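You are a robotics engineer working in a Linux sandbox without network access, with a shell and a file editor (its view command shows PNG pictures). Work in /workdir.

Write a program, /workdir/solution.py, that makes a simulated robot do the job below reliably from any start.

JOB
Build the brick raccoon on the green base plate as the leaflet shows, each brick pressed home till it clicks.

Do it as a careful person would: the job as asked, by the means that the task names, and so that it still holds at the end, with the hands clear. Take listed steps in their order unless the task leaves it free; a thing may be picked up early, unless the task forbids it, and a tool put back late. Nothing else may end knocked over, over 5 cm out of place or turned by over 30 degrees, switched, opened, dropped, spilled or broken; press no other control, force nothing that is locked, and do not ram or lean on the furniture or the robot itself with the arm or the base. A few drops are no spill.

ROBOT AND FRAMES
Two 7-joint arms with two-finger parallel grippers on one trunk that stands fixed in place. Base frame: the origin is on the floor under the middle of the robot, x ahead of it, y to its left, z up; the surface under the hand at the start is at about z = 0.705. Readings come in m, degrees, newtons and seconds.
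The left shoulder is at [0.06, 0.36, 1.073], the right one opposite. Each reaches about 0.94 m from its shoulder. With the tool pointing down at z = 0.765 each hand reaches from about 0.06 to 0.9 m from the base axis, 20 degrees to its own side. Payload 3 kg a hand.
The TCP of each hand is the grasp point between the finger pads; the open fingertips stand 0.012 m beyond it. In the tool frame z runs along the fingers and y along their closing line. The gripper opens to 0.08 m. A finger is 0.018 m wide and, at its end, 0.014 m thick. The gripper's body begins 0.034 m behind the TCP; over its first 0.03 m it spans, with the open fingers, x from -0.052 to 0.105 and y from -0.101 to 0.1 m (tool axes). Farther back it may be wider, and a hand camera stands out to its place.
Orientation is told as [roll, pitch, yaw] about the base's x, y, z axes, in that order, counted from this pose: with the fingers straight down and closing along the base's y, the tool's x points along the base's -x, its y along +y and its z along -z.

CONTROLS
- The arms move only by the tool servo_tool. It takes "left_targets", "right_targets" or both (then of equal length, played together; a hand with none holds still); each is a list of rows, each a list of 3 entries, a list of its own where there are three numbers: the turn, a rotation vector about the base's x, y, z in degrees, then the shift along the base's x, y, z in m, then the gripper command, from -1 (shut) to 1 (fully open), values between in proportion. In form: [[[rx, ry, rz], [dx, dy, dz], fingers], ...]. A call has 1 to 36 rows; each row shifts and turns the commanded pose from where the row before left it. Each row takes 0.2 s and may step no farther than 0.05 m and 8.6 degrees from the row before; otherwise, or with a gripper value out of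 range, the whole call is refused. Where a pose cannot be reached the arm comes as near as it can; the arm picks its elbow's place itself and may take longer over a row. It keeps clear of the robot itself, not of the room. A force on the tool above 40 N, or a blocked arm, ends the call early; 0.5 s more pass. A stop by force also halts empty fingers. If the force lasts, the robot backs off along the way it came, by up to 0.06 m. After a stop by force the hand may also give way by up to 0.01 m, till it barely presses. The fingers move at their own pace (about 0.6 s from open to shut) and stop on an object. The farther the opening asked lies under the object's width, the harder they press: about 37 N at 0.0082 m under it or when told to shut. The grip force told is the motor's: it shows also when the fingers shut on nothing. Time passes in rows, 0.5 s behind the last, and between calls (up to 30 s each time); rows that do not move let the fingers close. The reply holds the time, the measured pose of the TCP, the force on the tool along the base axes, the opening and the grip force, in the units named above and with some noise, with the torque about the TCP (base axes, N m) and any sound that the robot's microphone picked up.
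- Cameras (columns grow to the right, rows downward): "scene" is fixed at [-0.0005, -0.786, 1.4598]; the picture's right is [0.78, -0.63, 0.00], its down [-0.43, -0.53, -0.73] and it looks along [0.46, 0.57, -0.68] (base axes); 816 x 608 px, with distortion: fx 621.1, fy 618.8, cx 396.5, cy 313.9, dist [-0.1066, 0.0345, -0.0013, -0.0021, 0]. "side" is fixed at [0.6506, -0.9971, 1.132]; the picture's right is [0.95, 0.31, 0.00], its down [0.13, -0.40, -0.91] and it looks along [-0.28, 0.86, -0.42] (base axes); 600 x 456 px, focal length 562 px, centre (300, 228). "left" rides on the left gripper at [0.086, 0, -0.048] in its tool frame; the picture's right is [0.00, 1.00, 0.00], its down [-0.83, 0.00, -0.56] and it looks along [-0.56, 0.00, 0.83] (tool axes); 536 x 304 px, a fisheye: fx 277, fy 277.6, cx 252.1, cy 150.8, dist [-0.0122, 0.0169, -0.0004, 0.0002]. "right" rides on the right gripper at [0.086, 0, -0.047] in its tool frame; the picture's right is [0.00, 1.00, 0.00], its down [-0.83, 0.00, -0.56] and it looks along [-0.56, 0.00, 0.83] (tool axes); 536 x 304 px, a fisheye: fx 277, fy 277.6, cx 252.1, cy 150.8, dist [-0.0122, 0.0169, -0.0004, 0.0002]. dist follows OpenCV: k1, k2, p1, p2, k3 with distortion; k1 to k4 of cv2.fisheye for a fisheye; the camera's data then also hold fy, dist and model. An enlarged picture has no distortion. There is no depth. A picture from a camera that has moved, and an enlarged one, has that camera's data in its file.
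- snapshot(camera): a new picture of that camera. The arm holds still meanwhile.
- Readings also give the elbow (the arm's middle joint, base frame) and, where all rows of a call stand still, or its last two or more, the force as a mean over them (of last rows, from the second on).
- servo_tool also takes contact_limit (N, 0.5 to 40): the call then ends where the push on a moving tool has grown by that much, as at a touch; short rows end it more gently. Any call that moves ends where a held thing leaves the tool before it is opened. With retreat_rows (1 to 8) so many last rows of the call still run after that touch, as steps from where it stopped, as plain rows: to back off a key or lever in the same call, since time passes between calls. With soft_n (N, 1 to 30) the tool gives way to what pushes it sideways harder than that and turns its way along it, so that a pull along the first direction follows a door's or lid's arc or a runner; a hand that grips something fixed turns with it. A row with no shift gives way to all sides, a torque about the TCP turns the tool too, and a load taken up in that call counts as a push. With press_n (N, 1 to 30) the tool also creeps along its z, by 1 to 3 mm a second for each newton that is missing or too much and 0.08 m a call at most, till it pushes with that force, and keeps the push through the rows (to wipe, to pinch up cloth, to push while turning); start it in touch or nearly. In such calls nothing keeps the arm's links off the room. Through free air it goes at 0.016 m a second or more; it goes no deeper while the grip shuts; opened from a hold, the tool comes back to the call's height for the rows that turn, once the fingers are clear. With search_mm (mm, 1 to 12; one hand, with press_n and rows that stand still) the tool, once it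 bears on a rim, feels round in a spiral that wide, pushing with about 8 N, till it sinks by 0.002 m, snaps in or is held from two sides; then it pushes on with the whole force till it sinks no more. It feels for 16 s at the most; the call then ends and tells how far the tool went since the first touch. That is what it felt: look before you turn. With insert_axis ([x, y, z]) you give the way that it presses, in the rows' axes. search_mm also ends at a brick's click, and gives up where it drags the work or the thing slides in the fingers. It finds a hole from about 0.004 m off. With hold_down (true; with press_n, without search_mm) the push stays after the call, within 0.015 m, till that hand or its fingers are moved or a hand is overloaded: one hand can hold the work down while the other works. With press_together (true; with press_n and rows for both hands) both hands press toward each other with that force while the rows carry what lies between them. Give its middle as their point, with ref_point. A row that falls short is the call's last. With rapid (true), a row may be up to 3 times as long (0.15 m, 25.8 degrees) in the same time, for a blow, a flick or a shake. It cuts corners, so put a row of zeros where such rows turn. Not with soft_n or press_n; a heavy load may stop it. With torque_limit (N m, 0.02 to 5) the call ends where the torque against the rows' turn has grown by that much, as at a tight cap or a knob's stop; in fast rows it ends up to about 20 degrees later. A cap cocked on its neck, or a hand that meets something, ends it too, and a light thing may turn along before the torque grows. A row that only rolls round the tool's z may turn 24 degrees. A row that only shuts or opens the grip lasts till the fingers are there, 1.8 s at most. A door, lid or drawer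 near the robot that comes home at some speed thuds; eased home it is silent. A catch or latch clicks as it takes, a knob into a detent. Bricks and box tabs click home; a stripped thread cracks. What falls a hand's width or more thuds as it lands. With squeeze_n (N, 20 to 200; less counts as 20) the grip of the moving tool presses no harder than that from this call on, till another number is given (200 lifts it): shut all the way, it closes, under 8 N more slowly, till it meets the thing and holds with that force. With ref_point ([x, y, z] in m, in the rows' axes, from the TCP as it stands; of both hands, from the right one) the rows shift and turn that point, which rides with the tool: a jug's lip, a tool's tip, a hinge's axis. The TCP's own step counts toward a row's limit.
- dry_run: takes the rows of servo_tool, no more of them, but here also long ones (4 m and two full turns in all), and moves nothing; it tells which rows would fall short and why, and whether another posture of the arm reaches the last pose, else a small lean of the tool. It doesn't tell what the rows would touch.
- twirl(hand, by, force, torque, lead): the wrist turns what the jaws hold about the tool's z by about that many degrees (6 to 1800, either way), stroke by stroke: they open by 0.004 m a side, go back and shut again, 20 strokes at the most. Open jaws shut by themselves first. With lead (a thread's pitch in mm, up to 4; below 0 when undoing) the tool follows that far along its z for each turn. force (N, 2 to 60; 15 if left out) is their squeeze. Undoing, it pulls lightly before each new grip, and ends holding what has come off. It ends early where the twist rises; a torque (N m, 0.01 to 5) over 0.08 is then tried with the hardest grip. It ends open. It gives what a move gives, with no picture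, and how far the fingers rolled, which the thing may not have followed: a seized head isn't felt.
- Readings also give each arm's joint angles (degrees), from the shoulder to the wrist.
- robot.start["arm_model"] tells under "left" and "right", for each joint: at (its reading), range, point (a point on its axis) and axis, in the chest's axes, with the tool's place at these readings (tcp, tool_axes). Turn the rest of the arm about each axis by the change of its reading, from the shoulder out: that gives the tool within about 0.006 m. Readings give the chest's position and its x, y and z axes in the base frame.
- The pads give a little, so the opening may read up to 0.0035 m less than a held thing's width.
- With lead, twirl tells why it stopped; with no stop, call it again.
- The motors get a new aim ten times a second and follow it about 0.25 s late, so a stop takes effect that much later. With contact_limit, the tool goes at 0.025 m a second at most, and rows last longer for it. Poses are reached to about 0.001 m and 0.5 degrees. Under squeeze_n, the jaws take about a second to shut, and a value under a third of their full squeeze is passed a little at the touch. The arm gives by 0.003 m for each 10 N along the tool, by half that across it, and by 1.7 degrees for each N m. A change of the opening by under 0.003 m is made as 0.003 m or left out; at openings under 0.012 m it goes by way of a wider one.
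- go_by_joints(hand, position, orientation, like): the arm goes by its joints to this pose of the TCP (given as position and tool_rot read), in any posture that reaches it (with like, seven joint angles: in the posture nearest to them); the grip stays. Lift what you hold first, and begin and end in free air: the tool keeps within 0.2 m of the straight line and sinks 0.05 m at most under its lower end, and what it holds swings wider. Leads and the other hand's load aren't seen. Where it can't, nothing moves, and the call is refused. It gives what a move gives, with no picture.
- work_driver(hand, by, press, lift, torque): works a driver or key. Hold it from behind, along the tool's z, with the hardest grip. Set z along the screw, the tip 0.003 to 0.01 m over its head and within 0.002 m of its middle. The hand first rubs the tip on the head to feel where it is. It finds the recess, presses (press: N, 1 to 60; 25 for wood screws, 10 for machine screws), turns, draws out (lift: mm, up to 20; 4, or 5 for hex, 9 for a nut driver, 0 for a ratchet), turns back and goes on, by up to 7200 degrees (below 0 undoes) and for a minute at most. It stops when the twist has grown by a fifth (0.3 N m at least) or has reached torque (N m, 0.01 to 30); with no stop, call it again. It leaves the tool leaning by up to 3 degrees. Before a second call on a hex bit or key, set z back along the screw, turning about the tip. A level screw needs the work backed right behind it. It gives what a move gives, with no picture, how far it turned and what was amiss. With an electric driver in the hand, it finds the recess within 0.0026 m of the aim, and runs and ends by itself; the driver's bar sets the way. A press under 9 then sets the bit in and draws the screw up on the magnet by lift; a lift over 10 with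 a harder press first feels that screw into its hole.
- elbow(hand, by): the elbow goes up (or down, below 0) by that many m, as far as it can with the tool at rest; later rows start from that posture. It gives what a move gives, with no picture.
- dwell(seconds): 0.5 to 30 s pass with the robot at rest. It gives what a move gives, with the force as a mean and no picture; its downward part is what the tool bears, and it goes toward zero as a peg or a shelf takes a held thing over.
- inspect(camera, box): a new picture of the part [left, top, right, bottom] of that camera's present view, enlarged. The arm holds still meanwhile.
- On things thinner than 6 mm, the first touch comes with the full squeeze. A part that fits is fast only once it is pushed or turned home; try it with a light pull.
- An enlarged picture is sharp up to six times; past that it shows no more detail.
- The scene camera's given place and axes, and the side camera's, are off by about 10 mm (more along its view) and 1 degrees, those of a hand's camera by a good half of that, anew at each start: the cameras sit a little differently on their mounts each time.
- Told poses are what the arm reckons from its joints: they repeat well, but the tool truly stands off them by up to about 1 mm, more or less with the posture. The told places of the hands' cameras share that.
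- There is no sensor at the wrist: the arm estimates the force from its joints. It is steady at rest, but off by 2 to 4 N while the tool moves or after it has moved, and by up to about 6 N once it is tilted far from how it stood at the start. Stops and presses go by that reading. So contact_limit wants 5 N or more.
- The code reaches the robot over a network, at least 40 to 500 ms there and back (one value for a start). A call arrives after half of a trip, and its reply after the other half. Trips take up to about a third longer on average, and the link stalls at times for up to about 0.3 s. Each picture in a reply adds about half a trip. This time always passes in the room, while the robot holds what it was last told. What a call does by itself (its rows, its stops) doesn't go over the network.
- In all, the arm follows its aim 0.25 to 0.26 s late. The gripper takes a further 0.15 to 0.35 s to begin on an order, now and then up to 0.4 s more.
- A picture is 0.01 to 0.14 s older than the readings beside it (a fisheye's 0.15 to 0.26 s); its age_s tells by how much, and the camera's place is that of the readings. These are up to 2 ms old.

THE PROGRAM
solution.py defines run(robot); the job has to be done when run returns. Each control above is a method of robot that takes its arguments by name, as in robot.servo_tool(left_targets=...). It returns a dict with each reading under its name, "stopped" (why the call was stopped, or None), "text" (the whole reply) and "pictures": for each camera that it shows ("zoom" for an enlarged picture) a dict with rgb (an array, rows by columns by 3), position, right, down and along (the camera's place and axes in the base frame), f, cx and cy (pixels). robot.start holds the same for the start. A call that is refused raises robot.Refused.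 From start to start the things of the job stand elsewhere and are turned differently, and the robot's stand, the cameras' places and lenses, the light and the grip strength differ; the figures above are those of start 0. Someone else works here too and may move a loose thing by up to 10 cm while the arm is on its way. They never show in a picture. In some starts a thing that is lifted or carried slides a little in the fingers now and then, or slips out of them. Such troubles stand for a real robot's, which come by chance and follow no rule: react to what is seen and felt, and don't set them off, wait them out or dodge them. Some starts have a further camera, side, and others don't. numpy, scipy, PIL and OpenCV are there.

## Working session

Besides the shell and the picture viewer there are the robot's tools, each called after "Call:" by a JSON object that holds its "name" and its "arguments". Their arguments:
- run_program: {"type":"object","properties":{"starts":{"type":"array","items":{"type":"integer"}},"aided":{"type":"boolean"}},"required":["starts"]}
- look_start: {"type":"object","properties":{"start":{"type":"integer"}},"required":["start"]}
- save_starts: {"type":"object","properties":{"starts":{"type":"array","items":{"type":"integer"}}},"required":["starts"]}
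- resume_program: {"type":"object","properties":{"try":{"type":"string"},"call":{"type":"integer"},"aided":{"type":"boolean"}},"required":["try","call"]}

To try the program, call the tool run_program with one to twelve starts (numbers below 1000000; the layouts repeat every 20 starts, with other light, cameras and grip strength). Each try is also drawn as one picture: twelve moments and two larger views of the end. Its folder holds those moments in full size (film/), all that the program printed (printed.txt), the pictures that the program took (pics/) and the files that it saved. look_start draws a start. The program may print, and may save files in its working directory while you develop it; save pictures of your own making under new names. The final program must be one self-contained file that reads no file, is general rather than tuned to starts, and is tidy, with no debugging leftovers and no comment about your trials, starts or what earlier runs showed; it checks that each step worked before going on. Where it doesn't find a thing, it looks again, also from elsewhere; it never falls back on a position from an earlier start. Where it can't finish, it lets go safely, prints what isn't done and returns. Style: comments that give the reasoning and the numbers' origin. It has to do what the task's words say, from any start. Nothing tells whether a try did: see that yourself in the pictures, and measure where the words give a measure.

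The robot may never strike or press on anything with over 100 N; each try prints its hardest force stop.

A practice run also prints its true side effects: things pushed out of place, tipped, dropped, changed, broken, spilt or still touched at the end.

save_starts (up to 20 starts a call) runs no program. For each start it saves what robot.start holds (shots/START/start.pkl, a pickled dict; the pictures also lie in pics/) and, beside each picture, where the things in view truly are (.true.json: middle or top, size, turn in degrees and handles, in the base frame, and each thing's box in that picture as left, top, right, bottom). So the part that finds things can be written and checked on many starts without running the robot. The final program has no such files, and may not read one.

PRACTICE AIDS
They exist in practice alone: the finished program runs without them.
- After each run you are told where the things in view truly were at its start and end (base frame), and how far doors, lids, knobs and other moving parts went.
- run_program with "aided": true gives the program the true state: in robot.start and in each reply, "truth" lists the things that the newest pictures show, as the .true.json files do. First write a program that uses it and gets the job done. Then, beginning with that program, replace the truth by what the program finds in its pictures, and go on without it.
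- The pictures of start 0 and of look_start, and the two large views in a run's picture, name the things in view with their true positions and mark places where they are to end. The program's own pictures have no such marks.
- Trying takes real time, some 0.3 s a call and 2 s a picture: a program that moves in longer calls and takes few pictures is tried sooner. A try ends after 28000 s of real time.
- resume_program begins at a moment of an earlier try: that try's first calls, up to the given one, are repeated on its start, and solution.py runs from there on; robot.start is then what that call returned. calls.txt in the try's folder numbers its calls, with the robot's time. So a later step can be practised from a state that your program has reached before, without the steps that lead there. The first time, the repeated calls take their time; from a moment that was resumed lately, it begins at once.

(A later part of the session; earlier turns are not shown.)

```bash
cd /workdir && cat src/50_plan.py src/12_raccoon.py
```

```text
# ---- Choosing grips and ways

TIP = 12 * MM           # the fingertips stand so far beyond the TCP
HOVER = 30 * MM         # a brick this far over its seat clears the studs of its neighbours by 6 mm
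RELEASE = 7 * MM        # the fingers open by this much to let go


@functools.lru_cache(None)
def hand_points(opening):
    """Points on the hand's underside, in the tool frame. The sizes are from pictures of one hand taken by the other."""
    half = opening / 2
    patches = [(-0.0095, 0.0095, sign * half, sign * (half + 0.0155), TIP, 0.005) for sign in (1, -1)]        # pads
    patches += [(-0.011, 0.011, sign * half, sign * (half + 0.027), -0.012, 0.011) for sign in (1, -1)]      # knuckles
    patches += [(-0.03, 0.03, -0.102, 0.102, -0.034, 0.02),         # housing
                (-0.052, 0.105, -0.022, 0.022, -0.036, 0.022),      # camera, and the plug on the other side
                (-0.055, 0.055, -0.06, 0.06, -0.1, 0.03)]           # wrist
    return np.array([(x, y, z) for x0, x1, y0, y1, z, step in patches
                     for x in np.linspace(x0, x1, int(np.ceil(abs(x1 - x0) / step)) + 1)
                     for y in np.linspace(y0, y1, int(np.ceil(abs(y1 - y0) / step)) + 1)])


# A way to hold a brick: the TCP's pose in the brick's frame. Only a firm grip is fit to press with. In one that is
# askew to the brick's faces, the brick turns as the fingers shut.
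Grip = collections.namedtuple("Grip", "pose width cost firm askew", defaults=(False, False))


def upright_grips(shape):
    """Fingertips 7.5 mm over a brick's underside pass the studs it is pressed onto. At 10.8 mm they pass the rim
    beside a brick in a tray, at 15.8 mm beside one on the table. A slope's low lip takes them at 2.5 mm."""
    grips = []
    for quarter in range(4):
        along, across = SHAPES[shape].high[[quarter % 2, 1 - quarter % 2]]
        lipped = shape == "slope" and quarter % 2
        offsets = np.arange(-int(along / (6 * MM)), int(along / (6 * MM)) + 1) * 5 * MM
        for tips, offset in itertools.product([2.5 * MM] if lipped else [7.5 * MM, 10.8 * MM, 15.8 * MM], offsets):
            T = pose(yaw=90 * quarter) @ tool_pose((offset, 0, tips + TIP))
            on_roof = shape == "slope" and not lipped and T[0, 3] > (12 * MM - tips) * 1.3 + 5 * MM
            if across < 0.03 and not on_roof:
                cost = abs(tips - 7.5 * MM) / (3 * MM) + abs(offset) / (8 * MM)
                grips.append(Grip(T, round(2 * (across + BEVEL), 4), cost, offset == 0 and 7 * MM < tips < 11 * MM))
    return sorted(grips, key=lambda grip: grip.cost)


GRIPS = {shape: upright_grips(shape) for shape in QUARTERS}
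FIRM_GRIPS = {shape: [grip for grip in grips if grip.firm] for shape, grips in GRIPS.items()}


@functools.lru_cache(None)
def stray_grips(shape):
    """Grips from all sides, for a fallen brick: across each of its axes that the fingers span, 10 degrees apart.

    The pads hold 6 mm beyond the TCP, on faces that lie opposite each other, and the brick stays 6 mm off the housing.
    """
    solid, grips = SHAPES[shape], []
    half, low, high = solid.high - solid.middle, solid.hull.min(0), solid.hull.max(0)
    for closing in np.eye(3)[high - low < 0.06]:
        for pinch in solid.middle + lattice(*half * (1 - closing), step=5 * MM):
            if (solid.outside(pinch + np.outer([0, 1, -1], closing * (half - MM))) > [-4 * MM, 0, 0]).any():
                continue
            between = pinch + closing * ((low + high) / 2 - pinch)
            for angle, y in itertools.product(range(0, 360, 10), (closing, -closing)):
                z = turn(closing, angle) @ np.roll(closing, 1)
                T = pose(between - 6 * MM * z, np.array([np.cross(y, z), y, z]).T)
                if carry(inverse(T), solid.hull)[:, 2].min() > -0.028:
                    width = round(closing @ (high - low) + 2 * BEVEL, 4)
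                    grips.append(Grip(T, width, 2 * norm((pinch - solid.middle) / half)))
    return grips


def askew_grips(brick):
    """Grips from above with any heading, for a brick so near the building that the hand only fits in alongside."""
    points, grips = carry(brick.pose, MODELS[brick.shape].points), []
    centre = np.append(carry(brick.pose, brick.solid.centre)[:2], points[:, 2].min())
    for yaw, pitch, offset in itertools.product(range(0, 360, 10), (0, -25, 25, -44, 44), (0, -6 * MM, 6 * MM)):
        frame, tool = pose(centre, yaw=yaw) @ pose((offset, 0, 0)), tool_pose((0, 0, 0), 0, pitch)
        level = carry(inverse(frame), points)
        across = level[np.abs(level[:, 0]) < 0.022, 1]      # what the fingers pass as they come down, leaning
        lift = 4 * MM - carry(tool, hand_points(0.04))[:, 2].min()
        tool = frame @ pose((0, (across.min() + across.max()) / 2, lift)) @ tool
        if np.ptp(across) < 0.066:
            cost = np.ptp(across) / (5 * MM) + abs(pitch) / 20 + abs(offset) / (3 * MM) + CHANCE.random()
            grips.append(Grip(inverse(brick.pose) @ tool, round(np.ptp(across), 3), cost, askew=True))
    return grips


# How many more moves it takes to stand a brick up from each of its faces, in the order of the solid's normals.
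# A move turns it a quarter round the fingers' closing line, and the fingers don't span a 2x6 lengthwise.
MOVES_LEFT = {"2x2": (0, 1, 2, 1, 1, 1), "2x3": (0, 1, 2, 1, 1, 1), "2x6": (0, 1, 2, 1, 2, 2),
              "slope": (0, 2, 2, 2, 1, 1, 1)}
# The hand may pitch from 45 degrees with its camera down to 55 with it up; beyond that the wrist's joints end.
PITCHES = np.arange(-45, 56, 5)

# A way to lay a held brick down: the moves that are left then, the hand's pitch and its TCP's height over the floor.
Laying = collections.namedtuple("Laying", "cost left pitch height")


def within_lean(tool):
    """Whether the hand's pitch is within PITCHES and its closing line within 30 degrees of level."""
    return -0.71 < tool[2, 0] < 0.82 and abs(tool[2, 1]) < 0.5 and tool[2, 2] < -0.57


def laying(shape, grip):
    """The best laying from this grip. It has to work with 10 degrees more or less too, and the less fall the better."""
    solid, angles = SHAPES[shape], np.radians(PITCHES + np.array([[0], [-10], [10]]))
    downs = np.stack([-np.sin(angles), 0 * angles, np.cos(angles)], -1) @ grip.pose[:3, :3].T
    faces, down = solid.face_under(downs), downs[0]
    left = np.array(MOVES_LEFT[shape])[faces].max(0)
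    hand = carry(grip.pose, hand_points(grip.width + RELEASE))
    floor = np.maximum((solid.hull @ down.T).max(0), (hand @ down.T).max(0) + 4 * MM)
    fall = floor - solid.offsets[faces[0]] - (down - solid.normals[faces[0]]) @ solid.centre
    costs = 20 * left + fall / (1.5 * MM) + np.abs(PITCHES) / 30
    best = costs.argmin()
    return Laying(costs[best], left[best], PITCHES[best], floor[best] - down[best] @ grip.pose[:3, 3])


@functools.lru_cache(None)
def turning_grips(shape, face):
    """The best grips with which a brick that lies flat on this face can be brought nearer to upright."""
    solid, grips = SHAPES[shape], []
    lying = solid.settled(pose(axes=Rotation.align_vectors([-UP], [solid.normals[face]])[0].as_matrix()), 0.0)
    for grip in stray_grips(shape):
        tool = lying @ grip.pose
        if within_lean(tool) and carry(tool, hand_points(grip.width))[:, 2].min() > 2 * MM:
            way = laying(shape, grip)
            if way.left < MOVES_LEFT[shape][face]:
                grips.append(grip._replace(cost=grip.cost + way.cost - 20 * way.left))
    return sorted(grips, key=lambda grip: grip.cost)[:12]


class Move:
    """An arm takes a brick by a grip and brings it to `goal`: its slot, or (slot None) a free spot."""

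    def __init__(self, arm, brick, grip, opening, cost, goal=None, slot=None):
        self.arm, self.brick, self.grip, self.opening = arm, brick, grip, opening
        self.cost, self.goal, self.slot = cost, goal, slot

    def to(self, goal, cost, slot=None):
        return Move(self.arm, self.brick, self.grip, self.opening, self.cost + cost, goal, slot)


def cheapest(moves):
    return min(moves, key=lambda move: move.cost, default=None)


class Planner:
    """Chooses the brick, the arm and the grip. Costs count about one for each millimetre of room that is lacking."""

    def __init__(self, scene, arms):
        self.scene, self.arms = scene, arms

    def strain(self, arm, tool, points):
        """What speaks against this pose: a stretched arm, a wound-up wrist, the leaflet or toys near the hand."""
        near = clearance(points, self.scene.clutter)
        return (max(0.0, 0.04 - arm.slack(tool)) / 0.01 + max(0.0, abs(arm.twist(tool)) - 110) / 20
                + 3 * max(0.0, -arm.sign * tool[1, 3]) + max(0.0, 0.01 - near) / (1.5 * MM))

    def gets_to(self, arm, tool, boxes):
        """Whether the arm reaches the pose, and with the hand leaning, its wrist stays clear too."""
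        return within_lean(tool) and arm.reaches(tool) and not (
            leans(tool) and clearance(arm.spine(tool), np.vstack([boxes, self.scene.clutter])) < 0.06)

    def holds(self, brick, boxes, grips=None):
        """The moves that get hold of a brick among the boxes, by any grip or by one of those given."""
        if grips is None:
            grips = stray_grips(brick.shape) if brick.stray else GRIPS[brick.shape]
        near = boxes[level_gaps(brick.middle[None], boxes)[0] < 0.17]
        near = np.vstack([near, self.scene.floors()]) if brick.stray else near
        for grip in grips:
            tool = brick.pose @ grip.pose
            arms = [arm for arm in self.arms if self.gets_to(arm, tool, boxes)]
            if not arms:
                continue
            # The fingers open as far as leaves equal room inside and outside of them.
            room, opening = max((min(gap, clearance(carry(tool, hand_points(grip.width + 2 * gap)), near)),
                                 grip.width + 2 * gap) for gap in (2 * MM, 3 * MM, 4.5 * MM))
            if room > 1.3 * MM:
                for arm in arms:
                    strain = self.strain(arm, tool, carry(tool, hand_points(opening)))
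                    yield Move(arm, brick, grip, opening, grip.cost + max(0.0, 3.3 - room / MM) * 2 + strain)

    def landing(self, move, goal, boxes):
        """The cost of letting go of the move's brick at this pose, or None if the hand can't get there."""
        tool = goal @ move.grip.pose
        if not self.gets_to(move.arm, tool, boxes):
            return None
        points = carry(tool, hand_points(move.grip.width + RELEASE))
        return self.strain(move.arm, tool, points) if clearance(points, boxes) > 1.5 * MM else None

    def others(self, *bricks):
        return [other for other in self.scene.loose if other not in bricks]

    def seatings(self, move, slot, boxes):
        """The ways in which a held brick goes into the slot."""
        for quarter in range(0, 4, QUARTERS[slot.shape]):
            goal = self.scene.plate @ slot.pose @ pose(yaw=90 * quarter)
            cost = self.landing(move, goal, boxes)
            if cost is not None:
                yield move.to(goal, cost, slot)

    def direct(self, brick, slot, boxes):
        """The best move that brings the brick into the slot in one grip, or None."""
        return cheapest(seating for move in self.holds(brick, boxes, FIRM_GRIPS[brick.shape])
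                        for seating in self.seatings(move, slot, boxes))

    def spots(self, radius, near, boxes):
        """Places with so much room, nearest first. All lie between the trays' outer corners, so on the table."""
        scene = self.scene
        corners = [carry(T, lattice(1, 1, step=1) * np.append(TRAY_HALF, 0)) for T in scene.trays]
        corners = np.vstack(corners + [brick.middle for brick in scene.loose] + [near, scene.plate[:3, 3]])
        outline = cv2.convexHull(corners[:, :2].astype(np.float32))
        grid = level_grid(scene.plate[:3, 3], (0.3, 0.6), 0.015, scene.table).reshape(-1, 3)
        grid = grid[level_gaps(grid, np.vstack([boxes, scene.clutter])).min(1) > radius]
        grid = [spot for spot in grid if cv2.pointPolygonTest(outline, (spot[0], spot[1]), True) > 0.02]
        return sorted((np.append(spot[:2], scene.floor_at(spot)) for spot in grid), key=lambda spot: norm(spot - near))

    def shift(self, brick, serves, moves=None):
        """A move that sets the brick down where `serves(brick there, boxes)` holds."""
        if brick.stray:
            return self.rescue(brick)
        boxes = self.scene.boxes(self.others(brick))
        moves = sorted(self.holds(brick, boxes) if moves is None else moves, key=lambda move: move.cost)
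        moves = [move for arm in self.arms for move in [m for m in moves if m.arm is arm][:4]]
        spots = self.spots(norm(brick.solid.high[:2]) + 12 * MM, 0.5 * (brick.middle + self.scene.plate[:3, 3]), boxes)
        best, tried = None, []
        for spot in spots if moves else []:
            if any(norm(spot - other) < 0.04 for other in tried):
                continue
            tried.append(spot)
            for yaw in (0, 45, -45, 90, -90, 135, -135, 180):
                there = Brick(brick.shape, pose(spot, yaw=yaw_of(brick.pose) + yaw), 1, 0, 0)
                costs = [self.landing(move, there.pose, boxes) for move in moves]
                move = cheapest(move.to(there.pose, cost + abs(yaw) / 180 + len(tried) / 4)
                                for move, cost in zip(moves, costs) if cost is not None)
                if move and (best is None or move.cost < best.cost):
                    after = serves(there, boxes)
                    if after and (best is None or move.cost + after.cost < best.cost):
                        best = move.to(move.goal, after.cost)
            if best and best.cost < min(move.cost for move in moves) + len(tried) / 4 + 1.5:
                break
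        return best

    def roomy_spots(self, brick, boxes):
        """Some free places with their costs; a leaning hand wants 0.11 m of room round it."""
        spots, chosen = np.array(self.spots(0.035, brick.middle, boxes)).reshape(-1, 3), []
        rooms = level_gaps(spots, np.vstack([boxes, self.scene.clutter])).min(1)
        costs = (0.11 - rooms).clip(0) / 0.02 + np.linalg.norm(spots - brick.middle, axis=1) / 0.15
        for index in costs.argsort():
            if len(chosen) < 20 and all(norm(spots[index] - spot) > 0.04 for _, spot in chosen):
                chosen.append((costs[index], spots[index]))
        return chosen

    def sequel(self, brick, goal, boxes):
        """The next hold on a fallen brick once it has been let go at the goal, or None."""
        there = Brick(brick.shape, brick.solid.settled(goal, self.scene.floor_at(goal[:3, 3])), 1, 0, 0)
        face = int(brick.solid.face_under(-goal[2, :3]))
        there.stray = face > 0
        if level_gaps(carry(there.pose, there.solid.hull), boxes).min() < 0.012:
            return None
        grips = turning_grips(brick.shape, face) if there.stray else FIRM_GRIPS[brick.shape]
        return cheapest(self.holds(there, boxes, grips))

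    def rescue(self, brick):
        """A move that lays a fallen brick on a roomy spot, as near to upright as the hand can turn it."""
        boxes, kinds = self.scene.boxes(self.others(brick)), collections.defaultdict(list)
        for move in self.holds(brick, boxes):
            way = laying(brick.shape, move.grip)
            lean = np.degrees(np.arccos(-(brick.pose @ move.grip.pose)[2, 2].clip(-1, 1)))
            # A little chance in the cost keeps a try that has failed from being made the same way again.
            kinds[move.arm, way.left].append((move.to(None, way.cost + lean / 30 + CHANCE.random()), way))
        # To carry it off without turning it is of use only where the hand has no room to lean.
        fewest = min((left for _, left in kinds), default=0)
        choices = [choice for (_, left), kind in kinds.items() if left == fewest
                   for choice in sorted(kind, key=lambda choice: choice[0].cost)[:5]]
        options = []
        for (move, way), (cost, spot), lift, yaw in itertools.product(choices, self.roomy_spots(brick, boxes),
                                                                      (0, 0.012), range(0, 360, 30)):
            goal = tool_pose(spot + (way.height + lift) * UP, yaw, way.pitch) @ inverse(move.grip.pose)
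            options.append(move.to(goal, cost + lift / (1.5 * MM)))
        ground, best = np.vstack([boxes, self.scene.floors()]), None
        for option in sorted(options, key=lambda option: option.cost):
            if best and best.cost < option.cost + 3:
                break
            strain = self.landing(option, option.goal, ground)
            after = strain is not None and self.sequel(brick, option.goal, boxes)
            if after:
                best = cheapest(filter(None, (best, option.to(option.goal, strain + after.cost / 3))))
        return best

    def drag_off(self, brick):
        """The last resort for a brick that offers no hold: take it askew, and put it on a roomy spot as it lies."""
        boxes = self.scene.boxes(self.others(brick))
        hold = cheapest(self.holds(brick, boxes, askew_grips(brick)))
        if hold is None or any(self.holds(brick, boxes)):
            return None
        foot = np.append(brick.middle[:2], carry(brick.pose, brick.solid.hull)[:, 2].min())
        moves = []
        for (cost, spot), yaw in itertools.product(self.roomy_spots(brick, boxes), range(-180, 180, 45)):
            goal = pose(spot, yaw=yaw) @ pose(-foot) @ brick.pose
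            strain = self.landing(hold, goal, boxes)
            if strain is not None:
                moves.append(hold.to(goal, 100 + cost + strain + abs(yaw) / 180))
        return cheapest(moves)

    def stays_handy(self, brick, boxes):
        """A hold that the brick will still offer beside the finished raccoon."""
        finished = np.vstack([boxes, self.scene.boxes([], RACCOON)])
        return cheapest(self.holds(brick, finished, FIRM_GRIPS[brick.shape]))

    def free_up(self, bricks, serves):
        """A move that sets one of the bricks down where it serves, or else takes a neighbour out of its way."""
        move = cheapest(filter(None, (self.shift(brick, serves) for brick in bricks)))
        pairs = [(brick, other) for brick in bricks for other in self.others(brick)
                 if norm(other.middle - brick.middle) < 0.11]
        pairs.sort(key=lambda pair: (not any(self.holds(pair[0], self.scene.boxes(self.others(*pair)))),
                                     norm(pair[0].middle - pair[1].middle)))
        for brick, other in pairs:
            apart = 0.11 * brick.stray
            move = move or self.shift(other, lambda there, boxes: norm(there.middle - brick.middle) > apart
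                                      and self.stays_handy(there, boxes))
        return move or cheapest(filter(None, map(self.drag_off, bricks)))

    def next_move(self, slot):
        """The next move toward filling the slot, or None."""
        scene = self.scene
        # A fallen brick may lie in the way or on the building, so it is seen to first.
        move = self.free_up([brick for brick in scene.loose if brick.stray], self.stays_handy)
        if move:
            return move
        standing = [brick for brick in scene.loose if not brick.stray]
        bricks = [brick for brick in standing if (brick.colour, brick.shape) == (slot.colour, slot.shape)]
        directs = list(filter(None, (self.direct(brick, slot, scene.boxes(self.others(brick))) for brick in bricks)))
        # Once the building has grown by this brick, the hand may not get down beside it any more.
        now, grown = scene.boxes([]), scene.boxes([], scene.built + [slot])
        apart = {brick: min(norm(brick.middle - scene.plate[:3, 3]), 0.25) for brick in standing}
        for brick in standing:
            if apart[brick] < 0.2 and any(self.holds(brick, now)) and not any(self.holds(brick, grown)):
                move = cheapest(move for move in directs if move.brick is brick)
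                move = move or self.free_up([brick], self.stays_handy)
                if move:
                    return move
        # Bricks near the plate go first for the same reason.
        move = min(directs, key=lambda move: move.cost + 10 * apart[move.brick], default=None)
        if move and move.cost < 12:
            return move
        detour = self.free_up(bricks, lambda there, boxes: self.direct(there, slot, boxes))
        return detour if detour and (move is None or detour.cost + 6 < move.cost) else move

    def thumb(self, slot, offset, active):
        """The arm and the pose in which its shut fingertips stand on a built brick's studs, or None."""
        studs = self.scene.plate @ slot.pose @ pose(slot.solid.studs.mean(0) + [offset, 0, 0])
        boxes, choices = self.scene.boxes(), []
        for quarter, arm in itertools.product(range(4), self.arms):
            tool = studs @ tool_pose((0, 0, TIP + MM), 90 * quarter)      # by touch, they reach 1 mm farther
            points = carry(tool, hand_points(SHUT))
            if arm.reaches(tool) and clearance(points + 2 * MM * UP, boxes) > 2.5 * MM:
                turning = abs(arm.twist(tool) - arm.twist(arm.tool)) / 180
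                choices.append((self.strain(arm, tool, points) + turning + 2 * (arm is not active), arm, tool))
        return min(choices, key=lambda choice: choice[0])[1:] if choices else None

    def face(self):
        """The plate looks the same turned half round; build the way round that is easier on the arms."""
        def effort(plate):
            total = 0.0
            for slot, arm in itertools.product(RACCOON, self.arms):
                tools = [plate @ pose(slot.pose[:3, 3], yaw=yaw) @ GRIPS["2x2"][0].pose for yaw in (0, 180)]
                total += min(self.strain(arm, tool, carry(tool, hand_points(0.04))) + 10 * (not arm.reaches(tool))
                             for tool in tools)
            return total

        self.scene.plate = min((self.scene.plate, self.scene.plate @ pose(yaw=180)), key=effort)

    def route(self, arm, goal, load):
        """Poses of a way to the goal that keeps as low as the things on the table allow.

        load: points of what the hand holds, in the tool frame. The hand turns on the way, or before it sets out,
        or short of the goal, whichever keeps it lowest.
        """
        scene, start = self.scene, arm.aim
        points = np.vstack([hand_points(round(max(arm.width, arm.opening), 3)), load])
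        boxes = scene.boxes()
        short = pose(unit((arm.shoulder - goal[:3, 3]) * [1, 1, 0]) * 0.07) @ goal
        ways = []
        for stops in ([goal], [pose(start[:3, 3], goal[:3, :3]), goal], [short, goal]):
            way = [start]
            for stop in stops:
                way += arm.between(way[-1], stop, 0.035)
            heights = []
            for T in way:
                hand = carry(T, points)
                # With a leaning hand this high, the wrist passes over everything.
                lacking = [scene.table + (0.2 if leans(T) else 0.035) - hand[:, 2].min(), 0.0]
                for group, beside, over in ((boxes, 0.02, 5 * MM), (scene.clutter, 0.0, 0.0)):
                    lacking.append((group[:, 5] + over - hand[:, 2:])[level_gaps(hand, group) < beside].max(initial=0))
                heights.append(T[2, 3] + max(lacking))
            # Each height is reached a step early, and by a ramp of 0.03 m a step.
            count = np.arange(len(way))
            heights = (np.array(heights) - 0.03 * (np.abs(count - count[:, None]) - 1).clip(0)).max(1)
            raised = [pose(np.append(T[:2, 3], z), T[:3, :3]) for T, z in zip(way, heights)]
            ways.append((heights.max() + 0.002 * len(way), raised))
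        way = min(ways, key=lambda item: item[0])[1]
        return arm.between(start, way[0], 0.035) + way[1:] + arm.between(way[-1], goal, 0.035)


# ---- The leaflet

class Slot:
    """Where the leaflet puts a brick, in the plate's frame: x along the plate, y to the back."""

    def __init__(self, step, colour, shape, x, y=0, yaw=0):
        self.step, self.colour, self.shape, self.solid = step, colour, shape, SHAPES[shape]
        self.pose = pose((x * PITCH, y * PITCH, PLATE_HEIGHT + (step - 2) * HEIGHT), yaw=yaw)

    def seats(self):
        """The studs that the brick sits on, in its own frame."""
        studs = np.vstack([SHAPES["plate"].studs] + [carry(other.pose, other.solid.studs) for other in RACCOON])
        studs = carry(inverse(self.pose), studs)
        return studs[((studs > self.solid.low) & (studs < self.solid.high)).all(1)]

    def __str__(self):
        return f"step {self.step}: {self.colour} {self.shape} at stud {self.pose[0, 3] / PITCH:+.0f}"


# The leaflet's steps 2 to 9, a layer each (step 1 is the bare plate). Places are in studs from the plate's
# middle. Within a step the middle brick goes first, so that none has to be fitted in between two others.
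RACCOON = [Slot(*row) for row in (
    (2, "black", "2x3", -3, -0.5, 90), (2, "black", "2x3", 1, -0.5, 90), (2, "grey", "2x2", 4),
    (3, "grey", "2x6", -1), (3, "black", "2x2", 4),
    (4, "white", "2x2", -1), (4, "grey", "2x2", -3), (4, "grey", "2x2", 1), (4, "grey", "2x2", 4),
    (5, "white", "2x2", -1), (5, "grey", "slope", -3, 0, 180), (5, "grey", "slope", 1), (5, "black", "slope", 4),
    (6, "white", "2x6", -1),
    (7, "grey", "2x2", -1), (7, "black", "2x2", -3), (7, "black", "2x2", 1),
    (8, "grey", "2x6", -1),
    (9, "black", "slope", -3), (9, "black", "slope", 1, 0, 180))]
```

```bash
cd /workdir && cat src/40_arm.py && cat dev/dbg.py dev/res.py dev/show.sh dev/ss.sh && ls runs/042_start314 | head -50
```

```text
# ---- The arms

FINGERS_DOWN = np.diag([-1.0, 1.0, -1.0])
WIDEST = 0.08
SHUT = 0.0


def tool_pose(place, yaw=0.0, pitch=0.0, roll=0.0):
    """A pose of the TCP; the angles count from fingers down, as in the readings."""
    return pose(place, Rotation.from_euler("xyz", [roll, pitch, yaw], degrees=True).as_matrix() @ FINGERS_DOWN)


def heading_of(tool):
    """Yaw of a tool pose, taken from its closing line, which stays level when the hand pitches."""
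    return float(np.degrees(np.arctan2(-tool[0, 1], tool[1, 1])))


def leans(tool):
    """Whether the hand is more than 25 degrees from upright, as it only is for fallen bricks."""
    return tool[2, 2] > -0.9


class Link:
    """Makes the robot's calls and counts the sounds that their replies tell of."""

    def __init__(self, robot):
        self.robot, self.start, self.sounds = robot, robot.start, collections.Counter()

    def call(self, name, **arguments):
        reply = getattr(self.robot, name)(**arguments)
        for heard in re.findall(r"heard:.*", reply["text"]):
            self.sounds.update(re.findall(r"click|pop", heard))
        return reply

    @property
    def joined(self):
        """How many bricks are home, going by ear: each clicks as it gets there and pops if it comes loose."""
        return self.sounds["click"] - self.sounds["pop"]


class Arm:
    """One arm with its gripper and camera. The rows of servo_tool build on the commanded pose, kept in `aim`."""

    def __init__(self, link, side):
        self.link, self.side, self.reply = link, side, link.start
        self.sign = 1 if side == "left" else -1
        self.lens = link.start["pictures"][side]
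        self.mount = inverse(self.tool) @ camera_pose(self.lens)
        self.correction = np.eye(4)
        self.opening = WIDEST
        self.aim = self.tool
        joints = link.start["arm_model"][side]
        points = np.array(joints["point"])
        self.shoulder = np.array(link.start["chest position"]) + points[0]
        self.stretch = norm(points[3] - points[1]) + norm(points[4] - points[3])
        to_wrist = points[4] - joints["tcp"]
        self.wrist_behind = -float(to_wrist @ joints["tool_axes"][2])
        self.wrist_aside = float(np.sqrt(to_wrist @ to_wrist - self.wrist_behind ** 2))

    @property
    def tool(self):
        roll, pitch, yaw = self.reply[self.side + "_tool_rot"]
        return tool_pose(self.reply[self.side + "_position"], yaw, pitch, roll)

    @property
    def width(self):
        return self.reply[self.side + "_grip_width"]

    @property
    def force(self):
        return np.array(self.reply[self.side + "_ft_force"])

    def slack(self, tool):
        """By how much the wrist stays within the stretched arm's length at this pose."""
        apart = tool[:3, 3] - self.wrist_behind * tool[:3, 2] - self.shoulder
        along = apart @ tool[:3, 2]
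        return self.stretch - np.hypot(along, norm(apart - along * tool[:3, 2]) - self.wrist_aside)

    def bearing(self, place):
        return float(np.degrees(np.arctan2(*(place - self.shoulder)[1::-1])))

    def twist(self, tool):
        """The last joint's angle at this pose, counted from the middle of its range (-209 to 119 degrees)."""
        return wrap(heading_of(tool) - self.bearing(tool[:3, 3]) + 45 * self.sign)

    def reaches(self, tool):
        """The last joint has 164 degrees each way, of which 20 are left for the elbow's swing and 24 for a lean."""
        return self.slack(tool) > 12 * MM and abs(self.twist(tool)) < 144 - 24 * leans(tool)

    def spine(self, tool):
        """Points through the wrist and the forearm, which are about 0.06 m thick round them."""
        behind = tool[:3, 3] - np.outer([0.15, 0.25, self.wrist_behind], tool[:3, 2])
        toward = self.shoulder - behind[-1]
        wrist = behind[-1] + self.wrist_aside * unit(toward - (toward @ tool[:3, 2]) * tool[:3, 2])
        return np.vstack([behind, wrist, wrist + 0.1 * unit(self.shoulder + 0.3 * UP - wrist)])

    def drawn_in(self, tool):
        """The pose, moved toward the shoulder as far as it takes to be reached at ease."""
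        inward = unit((self.shoulder - tool[:3, 3]) * [1, 1, 0])
        for _ in range(60):
            if self.slack(tool) > 25 * MM:
                break
            tool = pose(inward * 0.01) @ tool
        return tool

    def between(self, start, end, pace):
        """Poses along a straight way, turning the way round that keeps the last joint within its range."""
        yaw = heading_of(start)
        sweep = self.twist(end) - self.twist(start) + wrap(self.bearing(end[:3, 3]) - self.bearing(start[:3, 3]))
        lean = turn_vector(turn(UP, -yaw - sweep) @ end[:3, :3] @ start[:3, :3].T @ turn(UP, yaw))
        shift = end[:3, 3] - start[:3, 3]
        count = int(max(1, np.ceil(norm(shift) / pace), np.ceil((abs(sweep) + norm(lean)) / 8.0)))
        return [pose(start[:3, 3] + share * shift,
                     turn(UP, yaw + share * sweep) @ turn(lean, share) @ turn(UP, -yaw) @ start[:3, :3])
                for share in np.arange(1, count + 1) / count]

    def follow(self, poses, pushing=False, **options):
        """Play the poses as rows; False if the arm was stopped or fell short."""
        for first in range(0, len(poses), 36):
            rows = []
            for T in poses[first:first + 36]:
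                rows.append([turn_vector(T[:3, :3] @ self.aim[:3, :3].T).round(5).tolist(),
                             (T[:3, 3] - self.aim[:3, 3]).round(7).tolist(), 2 * self.opening / WIDEST - 1])
                self.aim = T
            self.reply = self.link.call("servo_tool", **{self.side + "_targets": rows}, **options)
            miss = 0.0 if pushing else norm((self.tool - self.aim)[:3, 3])
            if self.reply["stopped"] or "commanded pose is now" in self.reply["text"] or miss > 6 * MM:
                self.aim = self.tool        # the next rows build on where the arm has got to
                return False
            # The joints move in ticks that scatter the TCP by about 0.3 mm round its command. Making up for
            # each miss in full would double that, so small misses go into a running mean.
            if not pushing:
                self.aim = blend(self.aim, self.tool, 1.0 if miss > 1.5 * MM else 0.35)
        return True

    def go(self, *targets, opening=None, pace=0.04, rest=1, **options):
        """Straight ways through the targets, at `pace` m a row, with `rest` still rows to settle."""
        self.opening = self.opening if opening is None else opening
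        poses = [self.aim]
        for target in targets:
            poses += self.between(poses[-1], target, pace)
        return self.follow(poses[1:] + poses[-1:] * rest, **options)

    def home_in(self, target, tolerance, tries):
        """Go to a pose close by, anew while the TCP stands farther beside it than the tolerance."""
        for _ in range(tries):
            if norm((self.tool - target)[:2, 3]) < tolerance and norm((self.tool - target)[:3, 3]) < 1.0 * MM:
                break
            self.go(target)

    def raise_elbow(self):
        """Left alone, the elbow drifts sideways from move to move, till a joint of the shoulder is at its end."""
        sideways = unit(np.cross(UP, self.tool[:3, 3] - self.wrist_behind * self.tool[:3, 2] - self.shoulder))
        if abs((self.reply[self.side + "_elbow"] - self.shoulder) @ sideways) > 0.06:
            self.reply = self.link.call("elbow", hand=self.side, by=0.2)

    @property
    def wound_up(self):
        """Whether the first and third joint have swung half round against each other, near to their ends."""
        return abs(self.reply[self.side + "_joint angles"][2]) > 90

    def unwind(self):
        """Take the plain posture of the resting place, with the upper arm and the forearm untwisted."""
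        self.reply = self.link.call("go_by_joints", hand=self.side, like=[-21, -27, 0, 149, 0, 58, -21],
                                    position=self.reply[self.side + "_position"],
                                    orientation=self.reply[self.side + "_tool_rot"])
        self.aim = self.tool

    def fingers(self):
        """The fingers as they stand now, as solids that hide things from the camera."""
        half = self.width / 2
        spans = [(-0.01, 0.0095, half - 0.5 * MM, half + 0.016), (-0.04, -0.008, half + 0.004, half + 0.028)]
        return [(block((-0.011, min(sign * a, sign * b), low), (0.011, max(sign * a, sign * b), high)), self.tool)
                for low, high, a, b in spans for sign in (1, -1)]

    def look(self, point, radius):
        """An enlarged picture with the point in its middle and `radius` round it."""
        sight = carry(inverse(self.tool @ self.mount @ self.correction), point)
        depth = max(sight[2], 0.02)
        reply = self.link.call("inspect", camera=self.side, box=zoom_box(self.lens, sight[:2] / depth, radius / depth))
        return View(reply["pictures"]["zoom"], self.correction)


def zoom_box(lens, middle, half):
    """The fisheye box whose enlargement is the square round `middle` (both as tangents of the view angle).

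    The enlargement is the smallest undistorted square about the box, so a flat box sets it by its width.
    """
    rows, columns = lens["rgb"].shape[:2]
    matrix = np.array([[lens["f"], 0, lens["cx"]], [0, lens["fy"], lens["cy"]], [0, 0, 1]])

    def misses(box):
        grid = np.array([[(x, box[2] + y) for x in np.linspace(box[0], box[1], 5) for y in (-8, 8)]])
        flat = cv2.fisheye.undistortPoints(grid, matrix, np.asarray(lens["dist"], float))[0]
        low, high = flat.min(0), flat.max(0)
        return [low[0] - middle[0] + half, high[0] - middle[0] - half, (low[1] + high[1]) / 2 - middle[1]]

    left, right, row = least_squares(misses, [columns * 0.4, columns * 0.6, rows / 2], diff_step=1e-3,
                                     bounds=([0, 40, 8], [columns - 40, columns, rows - 8])).x
    return [int(min(left, right - 30)), int(row - 8), int(np.ceil(right)), int(row + 8)]


# ---- development only
import pickle,time,traceback
np.set_printoptions(precision=4,suppress=True,linewidth=200)
_LOG=open('log.txt','w'); _N=[0,0.0]; _REC=[]
def log(*a):
    print('[%d %.0fs]'%tuple(_N),*a,file=_LOG,flush=True)
def _p(T): return '(%.4f %.4f %.4f y%.1f)'%(*T[:3,3],yaw_of(T))
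def _extra(r): return ' | '.join(l for l in r['text'].split('\n') if not l.startswith(('left_','right_','chest','time','left joints','right joints','picture','truth')) and l.strip())[:420]
class Spy:
    def __init__(s,robot): s.r=robot; s.start=robot.start; s.Refused=robot.Refused
    def __getattr__(s,name):
        def call(**k):
            r=getattr(s.r,name)(**k); _N[0]+=1; _N[1]=r.get('time',_N[1])
            if name=='servo_tool':
                side='left' if 'left_targets' in k else 'right'; o={a:b for a,b in k.items() if 'targets' not in a}; e=_extra(r)
                if e and e!='heard: click' and not e.startswith('stops so far') or '|' in e: log('  servo',side,len(k[side+'_targets']),o,'pos',r[side+'_position'],'F',r[side+'_ft_force'],'w',r[side+'_grip_width'],e)
            elif name!='inspect' or 'heard' in r['text']: log('  ',name,k,[int(a) for a in r.get(k.get('hand','')+'_joint angles',[])],r.get(k.get('hand','')+'_position'),_extra(r))
            return r
        return call
def _wrap(cls,name,after):
    f=getattr(cls,name) if cls else globals()[name]
    def g(*a,**k):
        t=time.process_time(); r=f(*a,**k); after(r,time.process_time()-t,*a,**k); return r
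    if cls: setattr(cls,name,g)
    else: globals()[name]=g
def _rel(T): return '%s mm rot %s'%((T[:3,3]*1000).round(2),turn_vector(T[:3,:3]).round(2))
_wrap(Builder,'calibrate',lambda r,t,s,arm: log('cal',arm.side,_rel(arm.correction),_p(s.scene.plate)))
_wrap(Builder,'survey',lambda r,t,s: log('survey',len(s.scene.loose),'missing',s.scene.missing(),'trays',[_p(T) for T in s.scene.trays],'plate',_p(s.scene.plate),'cpu %.0f'%t))
_wrap(Planner,'next_move',lambda m,t,s,slot: log('PLAN',slot,'->',m and (m.arm.side,m.brick.colour,m.brick.shape,_p(m.brick.pose),'grip',(m.grip.pose[:3,3]*1000).round(1).tolist(),'open %.0f'%(m.opening*1000),'cost %.1f'%m.cost,'slot' if m.slot else 'SHIFT '+_p(m.goal)),'cpu %.1f'%t))
_wrap(Scene,'notice',lambda r,t,s,*a: log('  notice',[(b.colour,b.shape,round(b.quality,2),round(b.shades[0],2)) for b in r[0]],'patches',len(r[1]),'missing',s.missing(),'cpu %.1f'%t))
_wrap(Scene,'track',lambda f,t,s,*a,**k: log('  track',k,f and ('q %.2f'%f.quality,_p(f.pose),'tilt',turn_vector(f.pose[:3,:3]@turn(UP,-yaw_of(f.pose)))[:2].round(2).tolist(),'last %.2f'%f.of(f.part==len(s.built))),'cpu %.1f'%t))
_wrap(None,'held_pose',lambda f,t,view,arm,shape,exp,bl: log('  held q %.2f'%f.quality,_rel(inverse(arm.tool)@f.pose@inverse(exp)@arm.tool),'cpu %.1f'%t))
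_wrap(Builder,'pick',lambda r,t,s,m: log('  pick',r,'w',m.arm.width))
_TR=[]
def _pr(r,t,s,arm,tool,*a,**k):
    log('  PRESS',r.clicked,'taken' if r.taken else 'BLOCKED',s.held and s.held.shape,'at (%.1f %.1f)'%tuple(carry(inverse(tool),r.touch)[:2]*1000),' '.join('%.1f|%.0f'%((T-tool)[2,3]*1000,F[2]) for T,F in _TR),'drift (%.1f %.1f)'%tuple((inverse(tool)@arm.tool)[:2,3]*1000))
_wrap(Builder,'press',_pr)
_wrap(Builder,'thumb',lambda r,t,s,slot: log('  THUMB',slot,r))
_wrap(Builder,'finish',lambda r,t,s,*a: log('  finish',r,'joined',s.link.joined,'built',len(s.scene.built),'' if r and s.link.joined==len(s.scene.built) else 'DOUBT'))
_wrap(Builder,'firm_up',lambda r,t,s,*a: log('FIRM done',s.link.joined,len(s.scene.built)))
_wrap(Builder,'put_aside',lambda r,t,s,*a: log('REGRIP put aside'))
_wrap(Builder,'take_aim',lambda r,t,s,*a: s.hanging and log('  HANGING'))
_wrap(Builder,'lost',lambda r,t,s,*a: log('LOST handled'))
_wrap(Builder,'search',lambda r,t,s,*a: log('SEARCH done, missing',s.scene.missing()))
_wrap(Builder,'find_building',lambda r,t,s,*a: log('FOUND building',_p(s.scene.plate)))
_wrap(Scene,'find_fallen',lambda r,t,s,sights,point: log('STUDY',point.round(3),[(b.colour,b.shape,round(b.quality,2),b.middle.round(4).tolist(),'down',(-b.pose[2,:3]).round(2).tolist(),'STRAY' if b.stray else 'stands') for b in r],'missing',s.missing(),'cpu %.0f'%t))
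def _pit(m,T): return 'p%.0f r%.0f tw%.0f'%(np.degrees(np.arcsin(T[2,0])),np.degrees(np.arcsin(T[2,1])),m.arm.twist(T))
_wrap(Planner,'rescue',lambda m,t,s,b: log('  RESCUE',m and (m.arm.side,'w%.0f/%.0f'%(m.grip.width*1000,m.opening*1000),_pit(m,b.pose@m.grip.pose),_pit(m,m.goal@m.grip.pose),'down',(-m.goal[2,:3]).round(2).tolist(),m.goal[:3,3].round(3).tolist(),'cost %.1f'%m.cost),'cpu %.0f'%t))
_run=run
def run(robot):
    try: _run(Spy(robot))
    except Exception:
        log(traceback.format_exc()); print(traceback.format_exc()[-600:])
def _dump(b):
    sc=b.scene
    def br(x): return x and dict(x.__dict__,solid=None)
    arms=[{k:(dict(v,rgb=np.zeros(v['rgb'].shape[:2]+(0,))) if k=='lens' else v) for k,v in a.__dict__.items() if k not in('link','reply')} for a in b.arms]
    extra={k:v for k,v in b.__dict__.items() if k not in ('robot','arms','active','scene','planner','held','fresh') and isinstance(v,(int,float,bool,np.ndarray,str))}
    pickle.dump(dict(arms=arms,replies=[{k:v for k,v in a.reply.items() if k!='pictures'} for a in b.arms],active=b.active and b.active.side,held=br(b.held),extra=extra,
        scene=dict(plate=sc.plate,table=sc.table,trays=sc.trays,clutter=sc.clutter),loose=[br(x) for x in sc.loose],built=[RACCOON.index(s) for s in sc.built]),open('state_%d.pkl'%_N[0],'wb'))
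def _restore(robot,d):
    b=object.__new__(Builder); b.link=Link(robot) if robot else None; b.arms=[]
    def br(x):
        if not x: return None
        o=object.__new__(Brick); o.__dict__.update(x); o.solid=SHAPES[o.shape]; return o
    for a,r in zip(d['arms'],d['replies']):
        o=object.__new__(Arm); o.__dict__.update(a); o.link=b.link; o.reply=r; b.arms.append(o)
    b.active={a.side:a for a in b.arms}.get(d['active']); b.held=br(d['held']); b.fresh=[]; b.__dict__.update(d['extra'])
    sc=b.scene=Scene(d['scene']['plate']); sc.__dict__.update(d['scene']); sc.loose=[br(x) for x in d['loose']]
    sc.count_built(len(d['built'])); b.move=None; b.hanging=False; b.slipped=getattr(b,'slipped',False)
    if b.link: b.link.sounds['click']=len(d['built'])
    b.planner=Planner(sc,b.arms); return b
def _before(cls,name,pre):
    f=getattr(cls,name)
    def g(*a,**k): pre(*a,**k); return f(*a,**k)
    setattr(cls,name,g)
_before(Builder,'fill',lambda s,slot: (_dump(s),log('== FILL',slot)))
_VLOG=open('verbose.txt','w')
_before(Builder,'press',lambda *a,**k: _TR.clear())
def _fl(r,t,s,poses,**k):
    _TR.append((s.tool,s.force))
    print('[%d %.0fs]'%tuple(_N),s.side,len(poses),k,'tool',(s.tool[:3,3]*1000).round(2),'aim-tool',((s.aim-s.tool)[:3,3]*1000).round(2),turn_vector(s.aim[:3,:3]@s.tool[:3,:3].T).round(2),'F',s.force,'w',s.width,r,'J',s.link.joined,file=_VLOG,flush=True)
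_wrap(Arm,'follow',_fl)
# usage: res.py RUN CALL [experiment.py]  -> solution.py that resumes from the saved state
import sys,base64,glob,zlib
run,call=sys.argv[1:3]
src=''.join(open(f).read() for f in sorted(glob.glob('/workdir/src/*.py')))+open('/workdir/dev/dbg.py').read()
blob=base64.b64encode(zlib.compress(open('/workdir/runs/%s/state_%s.pkl'%(run,call),'rb').read())).decode()
src+='''
import base64,zlib
_STATE=pickle.loads(zlib.decompress(base64.b64decode("%s")))
_N[0]=%s
def experiment(b): b.build()
'''%(blob,call)
if len(sys.argv)>3: src+=open(sys.argv[3]).read()
src+='''
def run(robot):
    try: experiment(_restore(Spy(robot),_STATE))
    except Exception:
        log(traceback.format_exc()); print(traceback.format_exc()[-600:])
'''
open('/workdir/solution.py','w').write(src)
#!/bin/bash
cd /workdir; awk -F'[][ ]' -v a=$2 -v b=$3 '$2>=a && $2<=b' runs/$1/log.txt runs/$1/verbose.txt | sort -s -t'[' -k2,2n | sed -e 's/  */ /g' -e 's/ cpu [0-9.]*//' -e "s/{'pushing': True}/P/" -e 's/ w 0.03.. True//' | cut -c1-${4:-200}
#!/bin/bash
grep -h "DROP\|STUDY\|RESCUE\|pick False\|stopped\|Error\|Stuck\|FIRM\|DOUBT\|REGRIP\|fall short\|SHIFT.*[^r]$" /workdir/runs/$1/log.txt | grep -v "PLAN.*'grip'.*xx" | sed -e 's/ cpu [0-9.]*//' -e "s/[',]//g" -e 's/  */ /g' | grep -v "^.[0-9]* [0-9]*s. PLAN" | cut -c1-${2:-170}
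calls.txt
film
film.png
log.txt
pics
printed.txt
solution.py
state_102.pkl
state_123.pkl
state_142.pkl
state_163.pkl
state_183.pkl
state_216.pkl
state_251.pkl
state_271.pkl
state_292.pkl
state_343.pkl
state_36.pkl
state_361.pkl
state_391.pkl
state_422.pkl
state_441.pkl
state_461.pkl
state_57.pkl
state_785.pkl
state_80.pkl
state_805.pkl
verbose.txt
```

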